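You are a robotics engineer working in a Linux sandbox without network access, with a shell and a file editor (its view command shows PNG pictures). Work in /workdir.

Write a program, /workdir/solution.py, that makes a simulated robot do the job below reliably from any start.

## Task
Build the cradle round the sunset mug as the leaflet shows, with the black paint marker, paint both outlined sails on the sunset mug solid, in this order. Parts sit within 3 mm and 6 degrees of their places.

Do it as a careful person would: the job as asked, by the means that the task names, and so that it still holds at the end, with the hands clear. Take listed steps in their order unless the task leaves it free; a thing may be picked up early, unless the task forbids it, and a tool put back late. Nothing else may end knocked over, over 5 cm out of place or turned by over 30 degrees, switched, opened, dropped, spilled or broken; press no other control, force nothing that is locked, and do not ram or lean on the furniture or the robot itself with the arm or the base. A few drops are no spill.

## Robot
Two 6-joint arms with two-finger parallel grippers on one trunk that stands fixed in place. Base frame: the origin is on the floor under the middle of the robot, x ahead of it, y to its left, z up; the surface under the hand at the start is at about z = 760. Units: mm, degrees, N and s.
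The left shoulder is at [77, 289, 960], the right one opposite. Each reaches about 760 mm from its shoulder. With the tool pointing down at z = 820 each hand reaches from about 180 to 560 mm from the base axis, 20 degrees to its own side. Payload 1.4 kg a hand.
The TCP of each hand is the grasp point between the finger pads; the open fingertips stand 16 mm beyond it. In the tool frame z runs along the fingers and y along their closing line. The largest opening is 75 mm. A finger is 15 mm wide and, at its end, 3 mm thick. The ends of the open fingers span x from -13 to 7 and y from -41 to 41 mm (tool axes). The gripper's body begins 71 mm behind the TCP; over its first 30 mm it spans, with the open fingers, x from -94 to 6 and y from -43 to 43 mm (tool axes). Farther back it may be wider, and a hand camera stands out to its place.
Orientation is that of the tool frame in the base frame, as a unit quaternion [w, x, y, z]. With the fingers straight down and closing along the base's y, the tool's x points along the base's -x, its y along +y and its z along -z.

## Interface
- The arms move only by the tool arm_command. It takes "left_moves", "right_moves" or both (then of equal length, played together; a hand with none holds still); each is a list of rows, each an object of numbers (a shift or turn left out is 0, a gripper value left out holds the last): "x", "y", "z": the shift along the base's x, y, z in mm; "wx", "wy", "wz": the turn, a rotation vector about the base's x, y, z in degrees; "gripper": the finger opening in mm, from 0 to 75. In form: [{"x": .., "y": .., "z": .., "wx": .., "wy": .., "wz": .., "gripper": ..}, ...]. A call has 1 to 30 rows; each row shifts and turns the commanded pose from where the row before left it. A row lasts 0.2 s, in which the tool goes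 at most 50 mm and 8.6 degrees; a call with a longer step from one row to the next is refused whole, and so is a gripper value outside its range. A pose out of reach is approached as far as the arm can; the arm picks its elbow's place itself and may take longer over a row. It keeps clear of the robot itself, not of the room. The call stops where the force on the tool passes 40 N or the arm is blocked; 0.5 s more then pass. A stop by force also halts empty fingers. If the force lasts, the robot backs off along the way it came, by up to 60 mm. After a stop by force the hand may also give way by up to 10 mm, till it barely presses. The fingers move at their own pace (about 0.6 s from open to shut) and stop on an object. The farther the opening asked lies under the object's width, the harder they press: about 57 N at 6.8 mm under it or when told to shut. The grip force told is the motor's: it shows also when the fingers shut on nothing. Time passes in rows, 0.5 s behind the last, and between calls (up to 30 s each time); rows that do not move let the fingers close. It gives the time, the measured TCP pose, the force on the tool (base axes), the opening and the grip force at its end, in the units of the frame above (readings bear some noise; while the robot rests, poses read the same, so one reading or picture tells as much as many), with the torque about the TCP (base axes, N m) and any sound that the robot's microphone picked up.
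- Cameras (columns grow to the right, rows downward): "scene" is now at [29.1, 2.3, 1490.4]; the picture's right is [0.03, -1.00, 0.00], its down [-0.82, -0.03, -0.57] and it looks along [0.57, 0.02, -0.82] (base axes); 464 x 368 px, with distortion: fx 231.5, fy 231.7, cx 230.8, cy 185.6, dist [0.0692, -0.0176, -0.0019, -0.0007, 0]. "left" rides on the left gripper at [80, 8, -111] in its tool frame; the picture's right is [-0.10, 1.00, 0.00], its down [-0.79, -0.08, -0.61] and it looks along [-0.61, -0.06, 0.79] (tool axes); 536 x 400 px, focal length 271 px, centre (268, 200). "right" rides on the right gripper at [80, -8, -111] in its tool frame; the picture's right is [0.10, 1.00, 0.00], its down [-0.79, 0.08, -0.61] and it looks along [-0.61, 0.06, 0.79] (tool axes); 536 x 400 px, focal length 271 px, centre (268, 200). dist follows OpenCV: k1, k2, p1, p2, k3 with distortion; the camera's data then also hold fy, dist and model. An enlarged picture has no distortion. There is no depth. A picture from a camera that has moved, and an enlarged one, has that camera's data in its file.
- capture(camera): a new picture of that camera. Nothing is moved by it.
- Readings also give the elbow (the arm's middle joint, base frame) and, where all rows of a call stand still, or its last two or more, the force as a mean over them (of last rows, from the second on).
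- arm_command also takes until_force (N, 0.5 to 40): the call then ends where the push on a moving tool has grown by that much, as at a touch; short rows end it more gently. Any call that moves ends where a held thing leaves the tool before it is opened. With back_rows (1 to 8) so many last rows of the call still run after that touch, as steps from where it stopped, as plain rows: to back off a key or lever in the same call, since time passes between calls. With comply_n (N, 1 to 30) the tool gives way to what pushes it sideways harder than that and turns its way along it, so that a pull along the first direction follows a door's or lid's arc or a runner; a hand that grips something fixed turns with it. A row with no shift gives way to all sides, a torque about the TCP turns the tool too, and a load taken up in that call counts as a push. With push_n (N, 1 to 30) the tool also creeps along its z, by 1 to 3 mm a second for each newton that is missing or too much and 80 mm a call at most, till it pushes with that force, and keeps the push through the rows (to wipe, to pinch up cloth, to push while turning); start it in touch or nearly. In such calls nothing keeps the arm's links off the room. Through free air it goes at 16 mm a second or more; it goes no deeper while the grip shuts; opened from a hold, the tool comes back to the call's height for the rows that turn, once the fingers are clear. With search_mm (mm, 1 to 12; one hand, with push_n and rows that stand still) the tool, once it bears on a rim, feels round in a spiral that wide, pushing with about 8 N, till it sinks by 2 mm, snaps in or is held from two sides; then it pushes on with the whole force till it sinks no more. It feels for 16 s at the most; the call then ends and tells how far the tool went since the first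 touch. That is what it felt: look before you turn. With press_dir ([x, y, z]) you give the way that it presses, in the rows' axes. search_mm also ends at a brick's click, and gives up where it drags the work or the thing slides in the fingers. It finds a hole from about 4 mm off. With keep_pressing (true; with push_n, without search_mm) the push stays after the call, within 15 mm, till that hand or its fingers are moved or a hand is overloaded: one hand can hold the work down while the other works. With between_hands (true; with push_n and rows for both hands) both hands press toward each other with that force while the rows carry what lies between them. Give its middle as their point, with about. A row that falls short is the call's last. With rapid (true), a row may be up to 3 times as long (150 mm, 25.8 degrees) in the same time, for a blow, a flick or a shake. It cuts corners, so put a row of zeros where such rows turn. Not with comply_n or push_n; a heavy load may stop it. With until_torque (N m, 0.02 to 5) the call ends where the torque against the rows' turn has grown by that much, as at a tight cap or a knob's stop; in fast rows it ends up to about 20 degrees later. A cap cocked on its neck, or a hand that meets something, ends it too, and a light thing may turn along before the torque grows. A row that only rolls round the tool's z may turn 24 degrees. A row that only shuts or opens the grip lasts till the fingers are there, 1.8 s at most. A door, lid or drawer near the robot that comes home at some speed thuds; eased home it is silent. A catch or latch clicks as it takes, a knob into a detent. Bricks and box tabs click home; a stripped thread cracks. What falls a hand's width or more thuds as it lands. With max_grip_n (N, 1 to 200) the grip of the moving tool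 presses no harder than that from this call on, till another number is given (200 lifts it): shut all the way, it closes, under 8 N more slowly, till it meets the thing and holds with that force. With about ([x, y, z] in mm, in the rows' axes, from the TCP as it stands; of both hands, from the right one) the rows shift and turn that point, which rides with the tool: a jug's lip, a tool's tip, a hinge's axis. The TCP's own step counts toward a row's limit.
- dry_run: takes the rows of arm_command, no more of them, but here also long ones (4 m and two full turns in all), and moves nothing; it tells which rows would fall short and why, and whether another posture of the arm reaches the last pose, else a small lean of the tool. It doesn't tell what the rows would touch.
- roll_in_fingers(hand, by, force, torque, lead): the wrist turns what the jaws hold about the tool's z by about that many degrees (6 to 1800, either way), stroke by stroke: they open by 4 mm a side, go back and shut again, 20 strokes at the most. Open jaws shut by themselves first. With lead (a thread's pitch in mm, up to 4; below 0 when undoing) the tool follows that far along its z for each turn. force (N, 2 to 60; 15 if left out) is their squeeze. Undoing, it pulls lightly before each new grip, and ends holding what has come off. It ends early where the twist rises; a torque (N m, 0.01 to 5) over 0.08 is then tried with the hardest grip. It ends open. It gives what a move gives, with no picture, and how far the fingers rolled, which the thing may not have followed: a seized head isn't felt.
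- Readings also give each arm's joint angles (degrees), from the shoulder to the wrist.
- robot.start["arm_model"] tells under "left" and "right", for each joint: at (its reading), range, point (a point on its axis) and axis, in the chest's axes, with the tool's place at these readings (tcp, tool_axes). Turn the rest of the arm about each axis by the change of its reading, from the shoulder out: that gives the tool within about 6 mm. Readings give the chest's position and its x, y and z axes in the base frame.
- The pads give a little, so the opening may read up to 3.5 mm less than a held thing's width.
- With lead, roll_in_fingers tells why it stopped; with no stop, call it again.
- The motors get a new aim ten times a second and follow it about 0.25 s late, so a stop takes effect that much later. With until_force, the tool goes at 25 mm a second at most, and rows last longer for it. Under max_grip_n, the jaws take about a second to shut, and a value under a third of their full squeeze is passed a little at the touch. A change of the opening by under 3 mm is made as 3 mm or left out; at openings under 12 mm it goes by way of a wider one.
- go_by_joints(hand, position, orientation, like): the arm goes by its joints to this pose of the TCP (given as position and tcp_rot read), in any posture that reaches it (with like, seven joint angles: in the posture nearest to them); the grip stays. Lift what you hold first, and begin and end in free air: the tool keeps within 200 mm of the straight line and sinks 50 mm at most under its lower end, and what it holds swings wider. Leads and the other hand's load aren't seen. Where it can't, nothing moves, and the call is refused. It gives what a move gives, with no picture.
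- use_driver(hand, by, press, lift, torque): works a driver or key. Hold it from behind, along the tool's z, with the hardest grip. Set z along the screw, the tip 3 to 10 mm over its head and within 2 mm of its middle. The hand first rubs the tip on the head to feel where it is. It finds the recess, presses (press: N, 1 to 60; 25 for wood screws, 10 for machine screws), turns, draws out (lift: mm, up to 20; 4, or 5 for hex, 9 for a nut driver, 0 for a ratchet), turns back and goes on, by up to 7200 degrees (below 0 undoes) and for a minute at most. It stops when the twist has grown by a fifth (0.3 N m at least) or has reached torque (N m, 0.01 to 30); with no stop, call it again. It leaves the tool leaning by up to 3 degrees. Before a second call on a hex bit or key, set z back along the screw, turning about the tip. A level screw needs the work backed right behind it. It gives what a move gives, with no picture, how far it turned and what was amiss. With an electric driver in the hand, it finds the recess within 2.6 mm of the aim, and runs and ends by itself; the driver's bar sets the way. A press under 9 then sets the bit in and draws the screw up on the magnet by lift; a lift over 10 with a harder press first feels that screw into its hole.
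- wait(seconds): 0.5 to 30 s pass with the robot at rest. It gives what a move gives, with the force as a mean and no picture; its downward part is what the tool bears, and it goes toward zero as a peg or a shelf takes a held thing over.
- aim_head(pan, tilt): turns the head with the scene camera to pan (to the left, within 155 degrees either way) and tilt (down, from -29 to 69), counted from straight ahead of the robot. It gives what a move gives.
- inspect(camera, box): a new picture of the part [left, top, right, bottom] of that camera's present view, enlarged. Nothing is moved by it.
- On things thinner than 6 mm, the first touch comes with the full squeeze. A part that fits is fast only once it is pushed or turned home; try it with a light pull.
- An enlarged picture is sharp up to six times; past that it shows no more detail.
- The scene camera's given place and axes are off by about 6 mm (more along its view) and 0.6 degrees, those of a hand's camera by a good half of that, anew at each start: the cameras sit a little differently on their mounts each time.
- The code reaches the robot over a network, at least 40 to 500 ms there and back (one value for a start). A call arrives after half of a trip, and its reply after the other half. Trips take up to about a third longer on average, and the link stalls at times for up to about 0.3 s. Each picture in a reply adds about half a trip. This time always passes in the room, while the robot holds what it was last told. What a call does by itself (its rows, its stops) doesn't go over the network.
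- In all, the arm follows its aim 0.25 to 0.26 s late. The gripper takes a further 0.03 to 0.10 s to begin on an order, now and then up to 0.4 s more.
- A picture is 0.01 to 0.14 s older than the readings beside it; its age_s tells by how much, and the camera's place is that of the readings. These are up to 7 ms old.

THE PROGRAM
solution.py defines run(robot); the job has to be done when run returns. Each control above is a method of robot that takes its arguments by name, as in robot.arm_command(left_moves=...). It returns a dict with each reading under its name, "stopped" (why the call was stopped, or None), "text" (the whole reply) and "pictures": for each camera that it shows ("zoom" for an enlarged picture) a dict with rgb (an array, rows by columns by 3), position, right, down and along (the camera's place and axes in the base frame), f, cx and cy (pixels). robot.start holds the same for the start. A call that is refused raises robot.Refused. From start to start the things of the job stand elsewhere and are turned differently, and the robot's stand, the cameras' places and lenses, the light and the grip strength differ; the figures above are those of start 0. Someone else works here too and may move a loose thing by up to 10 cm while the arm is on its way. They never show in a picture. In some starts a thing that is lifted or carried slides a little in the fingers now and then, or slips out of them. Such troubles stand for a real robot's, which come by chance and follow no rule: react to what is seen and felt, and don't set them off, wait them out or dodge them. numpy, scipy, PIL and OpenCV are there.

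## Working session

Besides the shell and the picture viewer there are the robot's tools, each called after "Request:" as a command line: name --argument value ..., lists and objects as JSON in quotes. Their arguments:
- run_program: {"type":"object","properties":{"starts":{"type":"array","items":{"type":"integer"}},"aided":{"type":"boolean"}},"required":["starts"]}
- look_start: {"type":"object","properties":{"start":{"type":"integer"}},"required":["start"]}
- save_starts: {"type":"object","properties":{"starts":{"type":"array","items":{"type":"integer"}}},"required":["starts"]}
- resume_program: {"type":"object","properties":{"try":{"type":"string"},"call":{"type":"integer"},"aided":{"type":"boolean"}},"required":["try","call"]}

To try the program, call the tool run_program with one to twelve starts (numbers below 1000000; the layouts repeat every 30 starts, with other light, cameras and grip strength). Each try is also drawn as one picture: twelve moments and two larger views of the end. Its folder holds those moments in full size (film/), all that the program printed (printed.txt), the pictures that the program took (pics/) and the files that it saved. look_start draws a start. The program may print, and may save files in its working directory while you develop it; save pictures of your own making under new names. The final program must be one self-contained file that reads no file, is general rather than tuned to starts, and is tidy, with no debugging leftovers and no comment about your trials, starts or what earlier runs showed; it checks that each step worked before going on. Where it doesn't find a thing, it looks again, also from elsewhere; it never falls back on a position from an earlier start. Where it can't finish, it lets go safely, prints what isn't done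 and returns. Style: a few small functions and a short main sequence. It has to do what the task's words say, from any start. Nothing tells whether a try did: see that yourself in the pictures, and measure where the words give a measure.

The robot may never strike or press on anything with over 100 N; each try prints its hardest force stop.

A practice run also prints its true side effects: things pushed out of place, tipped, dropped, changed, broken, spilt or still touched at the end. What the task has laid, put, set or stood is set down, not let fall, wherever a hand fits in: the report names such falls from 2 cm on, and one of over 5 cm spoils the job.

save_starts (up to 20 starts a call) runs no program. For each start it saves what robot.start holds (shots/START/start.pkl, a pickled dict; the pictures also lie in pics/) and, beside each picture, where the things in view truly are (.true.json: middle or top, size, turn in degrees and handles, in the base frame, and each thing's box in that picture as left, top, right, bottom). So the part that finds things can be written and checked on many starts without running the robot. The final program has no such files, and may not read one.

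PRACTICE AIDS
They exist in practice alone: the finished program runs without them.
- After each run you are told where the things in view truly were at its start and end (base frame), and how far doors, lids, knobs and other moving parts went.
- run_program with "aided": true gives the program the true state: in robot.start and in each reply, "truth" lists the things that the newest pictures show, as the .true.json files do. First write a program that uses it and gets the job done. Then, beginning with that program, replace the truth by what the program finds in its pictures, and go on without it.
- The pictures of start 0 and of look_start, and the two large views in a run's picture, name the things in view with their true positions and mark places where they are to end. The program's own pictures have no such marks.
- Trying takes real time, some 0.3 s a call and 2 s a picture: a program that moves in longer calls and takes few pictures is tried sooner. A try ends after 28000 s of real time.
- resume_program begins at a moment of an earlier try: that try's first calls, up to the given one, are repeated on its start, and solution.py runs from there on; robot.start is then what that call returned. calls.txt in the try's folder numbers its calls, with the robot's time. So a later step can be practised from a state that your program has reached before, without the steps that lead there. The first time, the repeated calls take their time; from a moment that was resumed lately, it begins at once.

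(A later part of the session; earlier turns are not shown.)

```bash
cd /workdir; ls; wc -l src/*.py; ls runs | tail -20
```

```text
dev
pics
runs
shots
solution.py
src
src_043
src_044
start0
   84 src/s1_geom.py
  243 src/s2_shapes.py
  209 src/s3_vision.py
  192 src/s4_arm.py
  161 src/s5_bench.py
  169 src/s6_plan.py
  394 src/s7_skills.py
  263 src/s8_paint.py
   54 src/s9_main.py
 1769 total
038_start19
039_start19
040_start31
040_start39
040_start43
040_start46
041_start39
042_start39
043_start34
043_start53
043_start56
043_start59
044_start60
044_start64
044_start65
044_start67
044_start70
044_start80
044_start81
044_start86
```

```bash
cd /workdir; cat src/s1_geom.py src/s4_arm.py src/s5_bench.py
```

```text
"""Builds the mug cradle as its leaflet shows, then paints the mug's two sails solid.

Things are found by fitting their shapes to pictures: roughly in the head camera, exactly in the
camera of the hand that works on them. Lengths are in mm, angles in degrees, poses 4 x 4 matrices.
"""
from collections import namedtuple
from contextlib import suppress
from itertools import product

import cv2
import numpy as np
from numpy.linalg import inv, norm
from scipy.spatial import ConvexHull
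from scipy.spatial.transform import Rotation

TABLE = 760.0
SIDE = {"left": 1, "right": -1}
X, Y, Z = np.eye(3)
SIGHT = np.array([-.58, 0, .81])  # from a hand's camera to its TCP, in the tool's axes


class Setback(Exception):
    """A step did not work out; it may after a fresh look."""


# ---------------------------------------------------------------- poses

def shift(*p):
    T = np.eye(4)
    T[:3, 3] = np.ravel(p)
    return T


def turn(axes, *angles):
    """Turns about the moving axes, one after the other."""
    T = np.eye(4)
    for axis, angle in zip(axes, np.radians(angles)):
        i, j = {"x": (1, 2), "y": (2, 0), "z": (0, 1)}[axis]
        c, s = np.cos(angle), np.sin(angle)
        T[:, [i, j]] = T[:, [i, j]] @ ((c, -s), (s, c))
    return T


def frame(y, z, origin=(0, 0, 0)):
    T = shift(origin)
    T[:3, :3] = np.c_[np.cross(y, z), y, z]
    return T


def spot(T):
    return T[..., :3, 3]


def moved_to(T, p):
    return shift(p - spot(T)) @ T


def apply(T, points):
    return np.asarray(points, float) @ T[:3, :3].T + T[:3, 3]


def unit(v):
    return v / np.maximum(norm(v, axis=-1, keepdims=True), 1e-9)


def gap(A, B):
    """The shift and rotation vector that take pose B to pose A."""
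    return np.r_[spot(A) - spot(B), Rotation.from_matrix(A[:3, :3] @ B[:3, :3].T).as_rotvec(degrees=True)]


def nudge(T, step):
    out = shift(spot(T) + step[:3])
    out[:3, :3] = Rotation.from_rotvec(step[3:], degrees=True).as_matrix() @ T[:3, :3]
    return out


def between(A, B, count):
    return [nudge(A, gap(B, A) * k / count) for k in range(1, count + 1)]


def yaws(step):
    return np.array([turn("z", a) for a in np.arange(0, 360, step)])


# ---------------------------------------------------------------- arms

LINKS = [((0, 0, 0), "z", 0), ((20, 0, 0), "y", 0), ((0, 0, 264), "y", -90), ((245, 0, 60), "y", 0),
         ((74, 0, 0), "z", 0), ((0, 0, 0), "x", 0)]
JOINT_LOW, JOINT_HIGH = np.array([(-110, -80, 30, -82, -68, -113), (110, 110, 168, 84, 68, 113)])
GIVE = np.degrees(1 / np.array([80e3, 80e3, 80e3, 10e3, 10e3, 10e3]))  # degrees per N mm
BACKLASH = np.array([.17, 0, 0, 0, 0, 0])
RUN_UP = np.array([.9, .7, .7, .7, 1.5, 1.5])
FINGER_POINTS, WRIST_POINTS = Shape([(FINGER, "black")]).skin(11), WRIST.skin(24)
Leg = namedtuple("Leg", "joints pace push", defaults=(25, np.zeros(3)))


def fingertips(opening):
    return np.array(list(product((-5.5, 6.5), (-opening / 2, opening / 2), [16])))


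def hand_points(opening):
    finger = FINGER_POINTS + (0, opening / 2, 0)
    return np.vstack([finger, finger * (1, -1, 1), WRIST_POINTS])


def pointing(point, bearing, tilt=0, roll=0):
    """The tool at point, turned from straight down by tilt toward bearing."""
    return shift(point) @ turn("zyzy", bearing, -tilt, roll, 180)


def kalman(doubt, H, noise, surprise):
    """The change of a state that a surprising measurement calls for; shrinks its covariance in place."""
    gain = doubt @ H.T @ inv(H @ doubt @ H.T + np.diag(np.square(noise)))
    doubt -= gain @ H @ doubt
    return gain @ surprise


def solve_joints(T, mount):
    x, y, z = (T[..., :3, k] for k in range(3))
    wrist = spot(T) - 166.3 * z - 44 * x - mount
    out = unit(wrist * (1, 1, 0))
    across = np.cross(Z, out)
    pitch = np.arctan2(-z[..., 2], (z * out).sum(-1))
    r, h = (wrist * out).sum(-1) - 20 - 74 * np.cos(pitch), wrist[..., 2] + 74 * np.sin(pitch)
    upper, lower, span = 264, np.hypot(245, 60), np.hypot(r, h)
    bend = np.arccos(np.clip((span ** 2 - upper ** 2 - lower ** 2) / (2 * upper * lower), -1, 1))
    shoulder = np.arctan2(r, h) - np.arctan2(lower * np.sin(bend), upper + lower * np.cos(bend))
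    elbow = bend + np.arctan2(60, 245)
    return np.degrees(np.stack([np.arctan2(out[..., 1], out[..., 0]), shoulder, elbow, pitch - shoulder - elbow + np.pi / 2,
                                np.arcsin((z * across).sum(-1).clip(-1, 1)),
                                np.arctan2((x * across).sum(-1), (y * across).sum(-1))], -1))


class Arm:
    """One soft arm. It learns how far its shoulder and joints are from their readings (offset, zero)."""

    def __init__(self, robot, side):
        self.robot, self.side = robot, side
        self.shoulder = np.array([60, 300 * SIDE[side], 960])
        self.offset = self.calibrated_offset = np.zeros(3)
        self.zero, self.held, self.picked_at, self.misses = np.zeros(6), None, None, []
        self.doubt = np.diag(np.square([8, 8, 4, .5, .6, .8, 2.5, 2.5, 2.5]))
        self.note(robot.start)
        self.friction, self.lean = np.array([.37, .55, .5, .35, .4, .4]), np.zeros(6)
        self.aim, self.drift = self.reading, np.zeros(6)
        self.unsure = np.diag(np.square([5, 5, 5, .6, .6, .6, .1, .2, .2, .15, .15, .15]))
        self.lens = robot.start["pictures"][side]
        self.camera = inv(self.reading) @ picture_view(self.lens).pose
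        tips, _ = fit(fingers(self.opening + .5, FINGER[3:]), np.eye(4), picture_view(self.lens, self.camera), 6, (3, 3, 3, .1, .1, .1))
        self.camera = inv(tips) @ self.camera

    def note(self, reply):
        self.reading = shift(reply[self.side + "_position"])
        self.reading[:3, :3] = Rotation.from_quat(np.roll(reply[self.side + "_tcp_rot"], -1)).as_matrix()
        self.opening, self.squeeze = reply[self.side + "_gripper_width"], reply[self.side + "_grip_force"]

    @property
    def pose(self):
        return self.pose_at(solve_joints(self.reading, self.shoulder) - BACKLASH * self.lean)

    def bearing(self, point):
        return np.degrees(np.arctan2(*(point - self.shoulder)[1::-1]))

    def joints(self, poses):
        return solve_joints(poses, self.shoulder + self.offset) - self.zero

    def chain(self, joints):
        """The reading at these joint angles, and each joint's place and axis."""
        T, places, axes = shift(self.shoulder), [], []
        for (link, axis, zero), angle in zip(LINKS, joints):
            T = T @ shift(link) @ turn(axis, angle + zero)
            places.append(spot(T))
            axes.append(T[:3, "xyz".index(axis)])
        return T @ shift(166.3, 0, -44) @ turn("y", 90), np.array(places), np.array(axes)

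    def pose_at(self, joints):
        return shift(self.offset) @ self.chain(joints + self.zero)[0]

    def jacobian(self, joints, point):
        _, places, axes = self.chain(joints)
        return np.c_[np.radians(np.cross(axes, point - places)), axes].T

    def calibrate(self, seen, known):
        """Updates offset and zero so that what the hand's camera has seen lies where it is known to be."""
        riding = inv(self.pose) @ seen
        H = np.c_[np.eye(6, 3), self.jacobian(self.joints(self.pose), spot(seen))]
        self.doubt += np.diag(np.square([1.5, 1.5, .8] + [.03] * 3 + [.1] * 3))
        self.zero = self.zero + kalman(self.doubt, H, [.1] * 3 + [.25] * 3, gap(known, seen))[3:]
        self.offset = self.calibrated_offset = self.offset + spot(known) - spot(self.pose @ riding)

    def strain(self, poses):
        """How awkward the poses are; infinite out of reach."""
        q = self.joints(poses)
        spare = np.minimum(q - JOINT_LOW, JOINT_HIGH - q)
        return np.where(spare.min(-1) > 0, np.exp(-spare.clip(0) / 8).sum(-1) + 3 * (1 + poses[..., 2, 2]), np.inf)

    def distrust(self, poses):
        """A cost for poses like those in which the fingers have missed before."""
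        return sum(3 * (norm(spot(poses - T), axis=-1) < 20) * ((poses * T)[..., :3, :3].sum((-1, -2)) > 2.9) for T in self.misses)

    def steps(self, a, b, pace):
        apart = gap(self.chain(a)[0], self.chain(b)[0])
        return int(max(norm(apart[:3]), 6 * norm(apart[3:]), 6 * abs(a - b).max()) / pace) + 2

    def rows_to(self, aim, **gripper):
        """Rows that take the command to aim. They are rounded as the robot rounds them, so that no error builds up."""
        step = gap(aim, self.aim)
        count = int(max(norm(step[:3]) / 49, norm(step[3:]) / 8.5)) + 1
        row = np.r_[np.round(step[:3] / count, 1), np.round(step[3:] / count, 2)]
        self.aim = nudge(self.aim, count * row)
        return [dict(zip(("x", "y", "z", "wx", "wy", "wz"), row.tolist()), **gripper)] * count

    def send(self, rows):
        for k in range(0, len(rows), 30):
            reply = self.robot.arm_command(**{self.side + "_moves": rows[k:k + 30]})
            self.note(reply)
            if reply["stopped"] or "short by" in reply["text"]:
                self.aim, self.drift = self.reading, np.zeros(6)
                raise Setback(f"the {self.side} arm {reply['stopped'] or 'fell short'}")

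    def command_for(self, joints, push, laden):
        """The pose to ask for so that the arm gets to these joints against friction, its load and a push."""
        T, places, axes = self.chain(joints)
        torque = np.cross(spot(T) - places, push)
        if self.held and laden:
            torque += np.cross(spot(T @ self.held.pose) - places, self.held.kind.weight * Z)
        aim = nudge(self.chain(joints + self.lean * self.friction + GIVE * (torque * axes).sum(1))[0], self.drift)
        return self.chain(solve_joints(aim, self.shoulder).clip(JOINT_LOW - 2, JOINT_HIGH + 2))[0]

    def follow(self, *legs, laden=True, **gripper):
        at, push, rows = self.joints(self.pose), np.zeros(3), []
        for leg in legs:
            start, more = at, []
            for share in np.sin(np.linspace(0, np.pi / 2, self.steps(start, leg.joints, leg.pace) + 1)[1:]) ** 2:
                last, at = at, start + share * (leg.joints - start)
                self.lean = np.clip(self.lean + (at - last) / .1, -1, 1)
                more += self.rows_to(self.command_for(at, push + min(1, 3 * share) * (leg.push - push), laden), **gripper)
            if len(rows) + len(more) > 30:
                self.send(rows)
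                rows = []
            rows, push = rows + more, leg.push
        self.send(rows)

    def learn(self, wanted):
        """Updates drift and friction from where a move through free air came to rest."""
        H = np.c_[inv(self.jacobian(wanted, spot(self.reading))), np.diag(self.lean)]
        self.unsure += np.diag(np.square([.4, .4, .4, .04, .04, .04] + [.03] * 6))
        change = kalman(self.unsure, H, [.08, .15, .2, .2, .15, .2], (wanted - self.joints(self.pose)).clip(-2, 2))
        self.drift, self.friction = self.drift + change[:6], (self.friction + change[6:]).clip(0, 1.5)

    def go(self, *poses, pace=8, **gripper):
        self.follow(*(Leg(self.joints(T), pace) for T in poses), **gripper)

    def press(self, pose, push):
        """Changes the command straight to one that pushes so at this pose."""
        self.send(self.rows_to(self.command_for(self.joints(pose), push, True)))

    def run_up(self, hover, goal):
        """Legs to goal by way of hover on which no joint turns back, so that friction acts alike each time."""
        a, b = self.joints(hover), self.joints(goal)
        return [Leg(a - RUN_UP * np.where(b - a < -.25, -1, 1) * np.where(abs(b - a) < .25, (1, 1, 1, 1, -1, 1), 1), 8), Leg(a, 6), Leg(b, 3)]

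    def grip(self, opening):
        self.send([{"gripper": float(opening)}, {"x": 0}])

    def hiders(self):
        """What the hand itself puts into its camera's view."""
        return [Thing(fingers(self.opening), self.pose), Thing(PALM, self.pose)]

    def look(self, points, margin):
        """A picture of these points with a margin round them, enlarged as far as that allows."""
        camera = self.pose @ self.camera
        picture = enlarge(self.robot, self.side, self.lens, apply(inv(camera), points), margin)
        return picture_view(picture, camera, self.lens)


# ---------------------------------------------------------------- the table and what is on it

FLAT = (9, 9, .001, .001, .001, 9)


def table_map(views):
    """Joins enlarged pictures into one that looks straight down, with 1 mm pixels on the table."""
    eye = views[0].eye
    y, x = np.meshgrid(np.arange(600, -600, -1.), np.arange(840, 195, -1.))
    total, weight = np.zeros(x.shape + (3,)) + 1e-3, np.zeros(x.shape + (1,)) + 1e-3
    for view in views:
        uv = view.project(np.dstack([x, y, 0 * x + TABLE]))
        share = np.minimum(uv, np.array(view.image.shape[1::-1]) - 1 - uv).min(2, keepdims=True).clip(0, 30)
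        total, weight = total + share * sample(view.image, uv), weight + share
    return View(total / weight, frame(-X, -Z, eye), eye[2] - TABLE, (600 - eye[1], 840 - eye[0]))


def possible_turns(kind):
    """The ways a kind can rest, or lean on something."""
    leans = [turn(axis, a) for axis in "xy" for a in range(20, 180, 20)] if kind in (REST, PAD) else []
    return [yaw @ T for T in kind.rests + leans for yaw in yaws(15 if kind.radius < 50 else 5)]


class Bench:
    """Where things are, as the head camera sees them."""

    def __init__(self, robot):
        self.robot, self.view, self.clutter, self.decoys = robot, None, [], []
        self.things = [Thing(kind, shift(500, 0, TABLE), lost=True)
                       for kind in (BASE, BOARD, MUG, PEG, PEG, PEG, VEE, VEE, REST, PAD, MARKER)]

    def the(self, kind):
        return next(t for t in self.things if t.kind is kind)

    def but(self, *left_out):
        return [t for t in self.things if not t.lost and t not in left_out]

    def seats(self, kind):
        return [self.the(step.host).pose @ step.place for step in LEAFLET if step.kind is kind]

    def in_socket(self, thing):
        return thing.kind is PAD and norm(spot(thing.pose - self.the(BOARD).pose @ SOCKET)) < 12

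    def under_mug(self, thing):
        return any(thing.seat is step for step in LEAFLET[:3]) and norm(spot(self.the(MUG).pose - self.seats(MUG)[0])) < 20

    def obstacles(self, *left_out):
        return self.but(*left_out) + self.clutter + [Thing(PLATE, np.eye(4))]

    def survey(self):
        """Pictures the whole table anew and finds everything in it."""
        lens = self.robot.capture(camera="scene")["pictures"]["scene"]
        back = inv(picture_view(lens).pose)
        tiles = [apply(back, rect(325, 400, (x, y, TABLE))) for x in (355, 680) for y in (-400, 0, 400)]
        self.take_stock(table_map([picture_view(enlarge(self.robot, "scene", lens, tile, 20)) for tile in tiles]))

    def take_stock(self, view):
        """Searches for what is no longer where it was. A seated part in doubt is left for a hand to look at."""
        self.view = view
        for thing in sorted(self.things, key=lambda t: not t.lost):
            if not (thing.lost or self.under_mug(thing) or self.recheck(thing)):
                thing.lost, thing.seat = not thing.seat, None
            if thing.lost:
                self.search(thing)
        if not self.clutter and len(self.but()) == len(self.things):
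            self.find_clutter()

    def put(self, thing, pose):
        """Notes a new pose; what sits in the base goes with it."""
        for rider in self.things if thing.kind is BASE else ():
            if rider.seat:
                rider.pose = pose @ inv(thing.pose) @ rider.pose
        thing.pose, thing.lost = pose, False
        if self.in_socket(thing):
            thing.pose = self.the(BOARD).pose @ SOCKET

    def lose(self, thing):
        """Notes that a hand did not find a thing where it seemed to be."""
        thing.lost = True
        self.decoys.append((thing, spot(thing.pose)))

    def recheck(self, thing):
        """Whether a thing still lies about where it did; less is asked of the cradle, where one part hides another."""
        pose, hits = fit(thing.kind, thing.pose, self.view, 5, FLAT, self.but(thing))
        if hits.mean() > .55 and not thing.seat:
            self.put(thing, pose)
        built = thing.seat or thing.kind is BASE and any(t.seat for t in self.things)
        hidden = len(hits) < min(40, .5 * len(shown_outline(thing.kind, pose, self.view.eye, 4.5, [])))
        return hidden or hits.mean() > (.3 if built else .55)

    def rested(self, kind, T, ray):
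        """The pose on this ray of the head camera at which the shape just touches what is under it."""
        for place in self.seats(kind):
            there = moved_to(T, self.view.eye + ray * (place[2, 3] - self.view.eye[2]) / ray[2])
            if norm(spot(there - place)) < 16 and (kind is PAD or norm(abs(T[2, :3]) - abs(place[2, :3])) < .25):
                return there
        slabs = [t for t in self.but() if t.kind in (BASE, BOARD) and kind.radius < 70]
        for height in range(24):
            level = TABLE + height - apply(T, kind.corners)[:, 2].min() + T[2, 3]
            T = moved_to(T, self.view.eye + ray * (level - self.view.eye[2]) / ray[2])
            inside = [(apply(inv(s.pose) @ T, kind.points), s.kind.solids[0].corners.max(0)) for s in slabs]
            if not any((abs(p) < top - (3, 3, .4)).all(1).any() for p, top in inside):
                break
        return T

    def unlikely(self, thing, place):
        """Counts against places far from where a thing was or belongs, and those where a hand did not find it."""
        homes = [thing.pose] + [self.the(BOARD).pose @ SOCKET] * (thing.kind is PAD)
        return min(norm(place - spot(T)) for T in homes) / 1500 + sum(.15 for t, p in self.decoys if t is thing and norm(p - place) < 30)

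    def likely_places(self, thing, others):
        """The middles of the patches that have about this thing's paints and size."""
        view, kind = self.view, thing.kind
        mask = sum(view.paint(p) * (1 - .6 * view.cover(others, p, 3)) for p in kind.paints if p != "white")
        mask = cv2.resize(mask, None, fx=.25, fy=.25, interpolation=cv2.INTER_AREA)
        size = np.median(kind.high - kind.low) / 10 + 1
        blobs = cv2.GaussianBlur(mask, (0, 0), size) - .7 * cv2.GaussianBlur(mask, (0, 0), 2 * size)
        v, u = np.nonzero((blobs == cv2.dilate(blobs, disc(int(size) + 1))) & (blobs > .04))
        places = view.on_level(np.c_[u, v] * 4 + 1.5, TABLE + 20)
        return places[np.argsort([self.unlikely(thing, p) for p in places] - blobs[v, u])[:6]]

    def settle(self, thing, T, doubt=FLAT):
        """Fits a thing near this pose; the score is the share of its edges found, less if it cuts into another."""
        kind, others = thing.kind, self.but(thing)
        T, hits = max((fit(kind, T, self.view, slack + kind.radius / 12, doubt, others) for slack in (3, 9)), key=lambda f: f[1].mean())
        cuts = any(kind.distance(apply(inv(T) @ t.pose, t.kind.points)).min() < -4 for t in others if t.kind.radius < 50)
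        return T, hits.mean() - .4 * cuts

    def search(self, thing):
        """Looks for a lost thing in all the ways it can rest."""
        kind, others, best = thing.kind, self.but(thing) + self.clutter, (.4, None)
        turns = np.array(possible_turns(kind) + self.seats(kind))
        for place in self.likely_places(thing, others):
            scores, rays = match_paints(kind, turns, self.view, place, .6 * kind.radius, others)
            scores -= .07 * (abs(turns[:, 2, :3]).max(1) < .99) + .2 * (kind.radius > 100) * (turns[:, :3, 0] @ thing.pose[:3, 0] < -.7)
            for k in best_distinct(kind, turns, scores - .31, 7):
                score = scores[k] - self.unlikely(thing, place)
                if score + .5 > best[0]:
                    T, edges = self.settle(thing, self.rested(kind, turns[k], rays[k]))
                    best = max(best, (score + .5 * edges, T), key=lambda b: b[0])
        if best[1] is not None:
            self.put(thing, best[1])

    def find_clutter(self):
        """Everything else on the table, as prisms that widen upward, since things may overhang."""
        view = self.view
        shade = cv2.GaussianBlur((view.tones[2] * 100 + 200).clip(0, 200).astype(np.uint8), (0, 0), .8)
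        mask = (cv2.Canny(shade, 14, 30, L2gradient=True) > 0) | (view.paint("white") < .5)
        mask = cv2.morphologyEx(mask * (1 - view.cover(self.things, grow=10)), cv2.MORPH_CLOSE, disc(11))
        ground = view.on_level(np.dstack(np.meshgrid(*map(range, mask.shape[::-1]))), TABLE)
        shadows = view.cover(self.things, grow=22)
        for height in (14, 58):
            foot = cv2.morphologyEx(mask & sample(mask, view.project(ground + .8 * height * Z)), cv2.MORPH_OPEN, disc(height // 4 + 1))
            for contour in cv2.findContours(foot, cv2.RETR_EXTERNAL, cv2.CHAIN_APPROX_SIMPLE)[0]:
                rim = cv2.approxPolyDP(cv2.convexHull(contour), 1, True)[:, 0]
                if len(rim) > 2 and not shadows[tuple(rim.mean(0).astype(int)[::-1])]:
                    rim = view.on_level(rim, TABLE)
                    top = rim + height * (1.2 * Z + .42 * unit(rim - rim.mean(0)))
                    self.clutter.append(Thing(Shape([([rim, top], "any")]), np.eye(4)))
```

```bash
cd /workdir; cat src/s7_skills.py src/s9_main.py
```

```text
# ---------------------------------------------------------------- looking with a hand

def park(arm, bench):
    """Takes a hand out of the head camera's view, and the other's way."""
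    pose = pointing((200, 560 * SIDE[arm.side], 1000), 60 * SIDE[arm.side], 10)
    if norm(gap(arm.pose, pose)) > 40:
        travel(arm, bench, pose, least_room=-20)


def view_from_above(arm, bench, thing, marks=()):
    """Takes the open hand to where its camera sees the thing best, and the marks if it can."""
    target, size = spot(thing.pose), thing.kind.radius
    poses = np.array([pointing(target, arm.bearing(target), tilt, roll) @ shift(.15 * size + .6 * far, 0, -75 - size - far)
                      for tilt, roll, far in product((0, 12, 25, 37, 50), (0, -40, 40, -80, 80), (0, 60, 150))])
    costs = tool_costs(arm, poses, 75, bench.obstacles()) + norm(spot(poses) - target, axis=1) / 80
    costs += sum(.3 * blindness(poses @ arm.camera, mark, bench.but(bench.the(BASE))) for mark in marks) ** 2
    shown = np.array([len(shown_outline(thing.kind, thing.pose, spot(T @ arm.camera), 3, bench.but(thing))) for T in poses])
    if not np.isfinite(costs).any():
        raise Setback(f"the {thing.kind.name} is out of the {arm.side} hand's reach")
    travel(arm, bench, poses[np.argmin(costs - 3 * shown / (shown.max() + 1))], gripper=75)


def anchor(arm, thing, seen):
    """Makes arm and thing agree. The hand sees better how a small thing is turned, the head the base."""
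    if thing.kind is BASE:
        arm.calibrate(seen, thing.pose)
    else:
        arm.offset = arm.offset + spot(thing.pose) - spot(seen)
        thing.pose = moved_to(seen, spot(thing.pose))


def readings(arm, bench, thing):
    """Ways in which a thing may lie: a score, the length of the edges found, and its pose for the head and the hand."""
    kind, others = thing.kind, bench.but(thing)
    turns = np.array([turn("z", a) @ thing.pose for a in range(-9, 10, 3)] + possible_turns(kind) * (kind not in (BASE, MUG)))
    near = arm.look(thing.corners, 40 if kind is BASE else 30)
    #D _Dev.view = near; SNAP('e', (arm, thing))
    far_scores, far_rays = match_paints(kind, turns, bench.view, spot(thing.pose), 15, others)
    near_scores, near_rays = match_paints(kind, turns, near, spot(thing.pose), 16 + kind.radius / 4, others)
    for steady, tilt in ((True, 2 if kind in (BASE, MUG) else 1), (False, 5)):
        for k in best_distinct(kind, turns, (far_scores + near_scores) * (near_scores > .3) * (kind.steady(turns) == steady), 5):
            T = bench.rested(kind, turns[k], far_rays[k])
            seen = moved_to(T, near.eye + near_rays[k] * norm(spot(T) - near.eye))
            share, seen = best_fit(kind, seen, near, (3, 3, 4, tilt, tilt, 5), others + arm.hiders(), tries=15)
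            T, far_score = bench.settle(thing, moved_to(seen, spot(T)), (9, 9, .01, .5, .5, 1))
            paints = [match_paints(kind, [P], view, spot(P), 0, others, 3)[0][0] for P, view in ((seen, near), (T, bench.view))]
            stays = kind.steady(T) or room(T[None], kind.points, bench.obstacles(thing)).min() < 6
            score = 2 * paints[0] + paints[1] + share + .5 * far_score + .3 * stays
            if share > .48 and score > 2.8:
                yield score, share * len(shown_outline(kind, seen, near.eye, 1, others)), T, seen


def examine(arm, bench, thing):
    """Finds just how a thing lies, from the hand's picture and the head's together."""
    arm.offset = arm.calibrated_offset
    view_from_above(arm, bench, thing)
    if bench.in_socket(thing):
        return sight(arm, bench, thing)
    ways = list(readings(arm, bench, thing))
    if not ways:
        bench.lose(thing)
        raise Setback(f"the {thing.kind.name} is not where it was")
    _, _, T, seen = max(ways, key=lambda way: way[0] + .5 * np.log(way[1]))
    if thing.kind is not BASE:
        ray = unit(spot(T) - bench.view.eye)
        T = bench.rested(thing.kind, T, ray)
        rise = seen[2, 3] - T[2, 3]
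        thing.pose = shift(ray * rise / ray[2] * (rise > 8)) @ T
    anchor(arm, thing, seen)


def refit(arm, bench, thing, doubt, axes=None):
    """The pose at which a new picture from the hand shows a thing that is about where it is thought to be."""
    others = bench.but(thing) + arm.hiders()
    if arm.held and arm.held.kind is not thing.kind:
        others.append(Thing(arm.held.kind, arm.pose @ arm.held.pose))
    view = arm.look(thing.corners, 14)
    outline = shown_outline(thing.kind, thing.pose, view.eye, 1, others)[:, :3]
    if arm.held and view.inside(view.project(apply(thing.pose, outline))).sum() < thing.kind.radius / 2:
        return thing.pose  # too little of it shows from here
    share, pose = best_fit(thing.kind, thing.pose, view, doubt, others, axes)
    if share < .42:
        raise Setback(f"the {thing.kind.name} is not seen where it should be")
    return pose


def sight(arm, bench, thing):
    """Sets the arm right by a thing; by the board if that is the pad, which hardly shows against its socket."""
    if bench.in_socket(thing):
        seen = refit(arm, bench, bench.the(BOARD), (6, 6, 4, 1, 1, 1), thing.pose) @ SOCKET
    else:
        tilt, yaw = (.6, 1) if thing.kind is BASE else (1, 3) if thing.kind in (PEG, MARKER, MUG) else (2, 3)
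        seen = refit(arm, bench, thing, (3, 3, 2, tilt, tilt, yaw))
    anchor(arm, thing, seen)


def gauge(arm, bench):
    """Measures how the held thing sits between the fingers, unless something hides it."""
    held = Thing(arm.held.kind, arm.pose @ arm.held.pose)
    if not blindness((arm.pose @ arm.camera)[None], spot(held.pose), bench.but())[0]:
        doubt = (4, 1.5, 3, 7, 7, 7) if held.kind is MUG else (3, .5, 3, 1, 6, 1)
        arm.held.pose = inv(arm.pose) @ refit(arm, bench, held, doubt, arm.pose)


# ---------------------------------------------------------------- picking and placing

def over_table(tool, opening):
    """The tool drawn back along its fingers till their tips clear the table."""
    return tool @ shift(0, 0, max(0, .5 - heights(tool[None], fingertips(opening + 4)).min()) / tool[2, 2])


def grasp(arm, bench, thing, tool, width):
    """Closes the fingers on a thing; tool is the hand's pose in the thing's frame."""
    opening = min(width + 16, 75)
    back = shift(12 * Z - 16 * (thing.pose @ tool)[:3, 2])
    arm.grip(opening)
    travel(arm, bench, back @ thing.pose @ tool)
    sight(arm, bench, thing)
    goal, trim = over_table(thing.pose @ tool, opening), np.zeros(3)
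    on_table = over_table(shift(-2 * Z) @ goal, opening)[2, 3] > goal[2, 3] - 1.9
    for _ in range(4):
        arm.follow(*arm.run_up(shift(trim) @ back @ goal, shift(trim) @ goal))
        miss = spot(arm.pose) - spot(goal)
        #D LOG('   miss', miss, 'over', goal[2, 3] - (thing.pose @ tool)[2, 3], 'F', _Dev.last[arm.side + '_wrist_force'])
        error = norm(miss * (1, 1, .45 if on_table else .7))
        if not 2 < error < 8:
            break
        trim = np.maximum(trim - .8 * miss.clip(-3, 3), (-9, -9, -3))
    if error < 4:
        if on_table:
            arm.grip(width + 4)
            arm.follow(Leg(arm.joints(shift(-2 * Z) @ over_table(thing.pose @ tool, width + 4)), 3, -1.5 * Z))
        with suppress(Setback):  # the jolt of closing on a heavy thing may stop the call
            arm.grip(0)
    if not width - 4.5 < arm.opening < width + 1.3:
        #D LOG('   opening', arm.opening, 'of', width, 'error', error)
        arm.misses.append(goal)
        if arm.opening < 3 or bench.in_socket(thing):
            bench.lose(thing)
        let_go(arm)
        raise Setback(f"the fingers missed the {thing.kind.name}")


def pick(arm, bench, thing, grip):
    grasp(arm, bench, thing, grip.pick, grip.width)
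    felt = inv(arm.pose) @ thing.pose @ grip.pick
    arm.held, thing.lost, thing.seat = Thing(thing.kind, shift(spot(felt) * (1, 0, 1)) @ inv(grip.hold)), True, None
    arm.picked_at = arm.pose
    arm.go(shift(32 * Z) @ arm.pose, pace=4)
    gauge(arm, bench)


def let_go(arm, away=np.zeros(3)):
    """Eases off, opens a little and draws back."""
    arm.lean *= 0
    arm.follow(Leg(arm.joints(arm.pose)), laden=False)
    arm.held = None
    arm.grip(min(arm.opening + 12, 75))
    clear = shift(12 * Z - 14 * arm.pose[:3, 2] + .2 * away) @ arm.pose
    arm.go(clear, shift(12 * Z + .8 * away) @ clear, pace=5)


def set_down(arm, bench, thing, tool):
    travel(arm, bench, shift(20 * Z) @ tool)
    arm.follow(Leg(arm.joints(tool), 3), Leg(arm.joints(shift(-3 * Z) @ tool), 3, -(1 + thing.kind.weight / 2) * Z))
    thing.pose = arm.pose @ arm.held.pose
    let_go(arm)


def tool_for(arm, place):
    """The tool's pose that puts the held thing at place."""
    tool = place @ inv(arm.held.pose)
    joints = arm.joints(tool)
    if abs(joints - joints.clip(JOINT_LOW, JOINT_HIGH)).max() > 3 or heights(tool[None], WRIST_POINTS).min() < -3:
        raise Setback(f"the {arm.held.kind.name} sits askew in the fingers")
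    return tool


def carry_to(arm, bench, thing, place):
    """Sets the held thing down on the table at this pose."""
    travel(arm, bench, tool_for(arm, shift(22 * Z) @ place))
    gauge(arm, bench)
    set_down(arm, bench, thing, tool_for(arm, nearest_twin(thing.kind, place, arm.pose @ arm.held.pose)))


def nearest_twin(kind, place, pose):
    """Of the poses that look like place, the one turned least from pose."""
    twins = kind.twins if kind not in (PEG, MARKER) else np.array([T @ yaw for T in kind.twins[[0, -1]] for yaw in yaws(1)])
    return place @ twins[((place @ twins)[:, :3, :3] * pose[:3, :3]).sum((1, 2)).argmax()]


def aim_at_seat(arm, bench, step):
    """Looks at the base and at what takes the part, and gives the part's place."""
    sight(arm, bench, bench.the(BASE))
    host = bench.the(step.host)
    if host.kind is not BASE:
        host.pose = bench.seats(host.kind)[0]
        host.pose = refit(arm, bench, host, (.8, .8, .2, .6, .6, 1))
    return host.pose @ step.place


def insert(arm, bench, step, away):
    """Lands the held part lightly, sees how far off it is and tries again, till it sinks into its seat."""
    trim, depth = np.zeros(6), step.depth
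    place = aim_at_seat(arm, bench, step)
    gauge(arm, bench)
    for attempt in range(16):
        place = nearest_twin(step.kind, place, arm.pose @ arm.held.pose)
        asked, held = shift(ring(.15 * attempt, 0, 16)[7 * attempt % 16] * (attempt > 3)) @ place, arm.held.pose
        over = tool_for(arm, shift((depth + 1) * Z) @ nudge(asked, trim))
        landing = arm.joints(shift(-4 * Z) @ over)
        arm.follow(*arm.run_up(shift(away / 4 + (HOVER - 4) * Z) @ over, over), Leg(landing, 3), Leg(landing, 3, -1.5 * Z))
        trim -= .8 * gap(arm.pose @ held, asked).clip(-4, 4) * (1, 1, 0, 0, 0, 1)
        seen = aim_at_seat(arm, bench, step)
        gauge(arm, bench)
        off = gap(arm.pose @ arm.held.pose, nearest_twin(step.kind, seen, place))
        #D LOG('  insert', attempt, 'off', off, 'trim', trim)
        if off[2] < depth - 3.5 and norm(off[:2]) < 4 if depth else abs(off[:3] @ place[:3, 2]) < .5 + .2 * attempt:
            return arm.follow(Leg(arm.joints(shift(-(max(off[2], 0) + 1) * Z) @ arm.pose), 2, -3 * Z))
        place = seen
    raise Setback(f"the {step.kind.name} does not go into its seat")


def check_seat(arm, bench, thing, step):
    """Looks at how a part sits."""
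    arm.offset = arm.calibrated_offset
    view_from_above(arm, bench, thing, apply(bench.the(BASE).pose, BASE_MARKS))
    place = aim_at_seat(arm, bench, step)
    thing.pose, thing.seat = nearest_twin(thing.kind, place, thing.pose), None
    thing.pose = refit(arm, bench, thing, (2, 2, 1, 3, 3, 3))
    off = gap(thing.pose, nearest_twin(thing.kind, place, thing.pose))
    #D LOG('  sits', off)
    if norm(off[:3]) > step.play or norm(off[3:]) > 5.5:
        raise Setback(f"the {thing.kind.name} does not sit right")
    thing.seat = step


def seat(arm, bench, thing, step, place):
    """Puts the held part into its seat and lets go."""
    away, arm.offset = bench.the(BASE).pose[:3, :3] @ step.away, arm.calibrated_offset
    travel(arm, bench, tool_for(arm, shift(away + (step.depth + HOVER + 4) * Z) @ place))
    insert(arm, bench, step, away)
    thing.pose, thing.lost = arm.pose @ arm.held.pose, False
    let_go(arm, away * (1, 1, 0))
    check_seat(arm, bench, thing, step)


def mug_shift(bench):
    """How far the mug lies from its place, along its axis."""
    return (inv(bench.the(BASE).pose) @ bench.the(MUG).pose)[0, 3]


def push_mug(arm, bench, side):
    """Pushes low on one end of the mug with shut fingers, harder and harder till it has slid to its place."""
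    base, mug = bench.the(BASE), bench.the(MUG)
    way = -side * base.pose[:3, 0]
    touch = base.pose @ shift(mug_shift(bench) + 57 * side, 7, 57) @ frame(side * Y, -Z) @ turn("y", 12)
    arm.grip(0)
    travel(arm, bench, shift(30 * Z - 22 * way) @ touch)
    arm.go(shift(-12 * way) @ touch, touch, pace=3)
    force = 1
    while force < 7 and side * mug_shift(bench) > .4:
        force += np.clip(.12 * side * mug_shift(bench), .15, .4)
        arm.press(touch, force * way)
        sight(arm, bench, base)
        mug.pose = refit(arm, bench, mug, (2, 2, .3, .5, .5, .5))
        #D LOG('  push', force, mug_shift(bench), gap(arm.pose, touch))
    arm.go(shift(-12 * way) @ touch, shift(30 * Z - 22 * way) @ touch, pace=4)


def centre_mug(arm, bench):
    """Sees to it that the mug leaves room for the end pegs that are still missing."""
    mug = bench.the(MUG)
    for _ in range(4):
        check_seat(arm, bench, mug, mug.seat)
        side = np.sign(mug_shift(bench))
        if abs(mug_shift(bench)) < 1.1 or any(t.seat and side * t.seat.away[0] > 0 for t in bench.things):
            return
        push_mug(arm, bench, side)


def take(arms, bench, thing, plan_for):
    """Looks closely at a thing and picks it up; sets it down again unless the hold is final. Gives the plan."""
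    arm, plan = None, plan_for(thing)
    for _ in range(2):
        if plan.arm is not arm:
            arm = plan.arm
            park(arms[arm is arms[0]], bench)
            examine(arm, bench, thing)
            plan = plan_for(thing, first=arm)
    if plan.arm is not arm or not np.isfinite(plan.cost):
        raise Setback(f"no way to take hold of the {thing.kind.name}")
    #D LOG('PICK', _nm(thing), arm.side, 'cost', plan.cost, 'w', plan.grip.width, 'gc', plan.grip.cost, 'final', plan.final, spot(thing.pose), 'tilt', np.degrees(np.arccos(-(thing.pose @ plan.grip.pick)[2, 2])), 'at', spot(plan.grip.pick).round(), 'q', arm.joints(thing.pose @ plan.grip.pick).round(), 'put', spot(plan.put))
    pick(arm, bench, thing, plan.grip)
    if not plan.final:
        carry_to(arm, bench, thing, plan.put)
    return plan


def put_aside(arm, bench):
    """Lifts what the hand holds out of any seat and sets it down: at a clear place if it can, else where it came from."""
    thing = next(t for t in bench.things if t.kind is arm.held.kind and t.lost)
    arm.follow(Leg(raised(arm, arm.joints(arm.pose), 25), 4))
    places = np.vstack(resting_poses(bench, thing)[:, None] @ thing.kind.twins)
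    costs = tool_costs(arm, shift(2 * Z) @ places @ inv(arm.held.pose), arm.opening + 12, bench.obstacles())
    if np.isfinite(costs).any():
        with suppress(Setback):
            gauge(arm, bench)
            carry_to(arm, bench, thing, places[costs.argmin()])
    if arm.held:
        set_down(arm, bench, thing, arm.picked_at)


def in_sight(bench, kind):
    things = [t for t in bench.but() if t.kind is kind and not t.seat]
    if not things or bench.the(BASE).lost:
        raise Setback(f"no {(BASE if things else kind).name} in sight")
    return things


def next_step(arm, bench):
    """The leaflet's first step that is not done. Looks at parts that only seem to be in their places."""
    for step in LEAFLET:
        place = bench.the(step.host).pose @ step.place
        for thing in bench.but():
            if thing.kind is step.kind and not thing.seat and norm(spot(thing.pose - place)) < 2 * step.play:
                with suppress(Setback):
                    check_seat(arm, bench, thing, step)
        if not any(thing.seat is step for thing in bench.things):
            return step


def add_part(arms, bench):
    """Makes one move toward the leaflet's next step; tells whether the cradle was complete."""
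    step = next_step(arms[1], bench)
    if step is None:
        return True
    if step.away[0]:
        centre_mug(arms[1], bench)

    def plan_for(thing, **options):
        return plan_move(arms, bench, thing, *seat_costs(arms, bench, thing, step), **options)

    def bother(thing):
        return min(plan_for(thing, by_table=False).cost, 30) + norm(spot(thing.pose) - spot(bench.the(BASE).pose)) / 25

    plan = take(arms, bench, min(in_sight(bench, step.kind), key=bother), plan_for)
    if plan.final:
        seat(plan.arm, bench, plan.thing, step, plan.put)


def drag(arm, base, route):
    tool, force = inv(base.pose) @ arm.pose, np.zeros(3)
    for goal in route:
        for _ in range(4):
            way = between(base.pose, goal, int(norm(gap(goal, base.pose)) / 110) + 1)
            arm.follow(*(Leg(arm.joints(T @ tool), 12, force) for T in way))
            base.pose = arm.pose @ inv(tool)
            short = (spot(goal @ tool) - spot(arm.pose)) * (1, 1, 0)
            #D LOG('  drag', short, force, gap(base.pose, goal), arm.opening)
            if norm(short) < 14:
                break
            force = (force + .12 * short).clip(-8, 8)
    let_go(arm)
    base.pose = shift(*spot(base.pose)[:2], TABLE) @ turn("z", gap(base.pose, np.eye(4))[5])


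def fetch_base(arms, bench):
    """Draws the base near by its edge, or turns it to the work place by its middle; tells whether it was there."""
    arm, base = arms[1], in_sight(bench, BASE)[0]
    place = work_place(arm, np.clip(arm.bearing(spot(base.pose)), -25, 25))
    off = gap(base.pose, place)
    if norm(off[:2]) < 25 and abs(off[5]) < 8 or any(t.seat for t in bench.things):
        return True
    examine(arm, bench, base)
    near = norm(off[:2]) < 130
    tools = np.array([base.pose, place][:1 + near])[:, None] @ BASE.grips.pick
    k = np.where((BASE.grips.width > 20) == near, grip_costs([arm], BASE, tools, bench.obstacles(base), 45 * Z).sum(0), np.inf).argmin()
    route = drag_route(arm, bench, BASE.grips.pick[k], near)
    grasp(arm, bench, base, BASE.grips.pick[k], BASE.grips.width[k])
    drag(arm, base, route)


def take_marker(arms, bench, direct):
    """Moves toward holding the marker nib first, in view of the hand's camera; tells whether it is so held."""
    nib = inv(MARKER.grips.hold)[:, :3, 2]
    costs = np.where((nib[:, 0] > 0) & (nib[:, 2] > .4), 20 * abs(nib[:, 2] - .5), np.inf)

    def plan_for(thing, **options):
        return plan_move(arms[1:], bench, thing, costs, MARKER.grips.hold, direct=direct, **options)

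    return take(arms, bench, in_sight(bench, MARKER)[0], plan_for).final


# ---------------------------------------------------------------- the job

def clear_hands(arms, bench):
    for arm in arms:
        if arm.held and arm.opening > 3:
            put_aside(arm, bench)
        elif arm.held or arm.squeeze > 5:
            let_go(arm)
        park(arm, bench)


def persist(arms, bench, stages, moves):
    """Looks at the table and makes a move in the first stage that is not done, till all are."""
    trouble = "it took too many moves"
    for _ in range(moves):
        try:
            clear_hands(arms, bench)
            bench.survey()
            if all(stage(arms, bench) for stage in stages):
                return
        except (Setback, bench.robot.Refused) as setback:
            trouble = setback
            print("Trying again:", setback)
    raise Setback(trouble)


def calibrate(arms, bench):
    for arm in arms:
        if not arm.zero.any():
            examine(arm, bench, in_sight(bench, BASE)[0])
            park(arm, bench)
    return True


def ready_marker(arms, bench):
    """Lays the marker out of the base's way, turned so that it can be taken nib first later."""
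    if norm(spot(in_sight(bench, MARKER)[0].pose)[:2] - MARKER_PLACE) < 80:
        return True
    take_marker(arms, bench, False)


def run(robot):
    arms, bench = [Arm(robot, side) for side in SIDE], Bench(robot)
    robot.aim_head(pan=0, tilt=60)
    undone = "the cradle is not complete and the sails are not painted"
    try:
        persist(arms, bench, (calibrate, ready_marker, fetch_base, add_part), 60)
        undone = "the sails are not painted solid"
        persist(arms, bench, (add_part, Sails().paint), 20)
        print("The cradle is built and both sails are painted solid.")
    except Setback as trouble:
        print(f"Not done: {undone} ({trouble}).")
    with suppress(Setback, robot.Refused):
        clear_hands(arms, bench)
```

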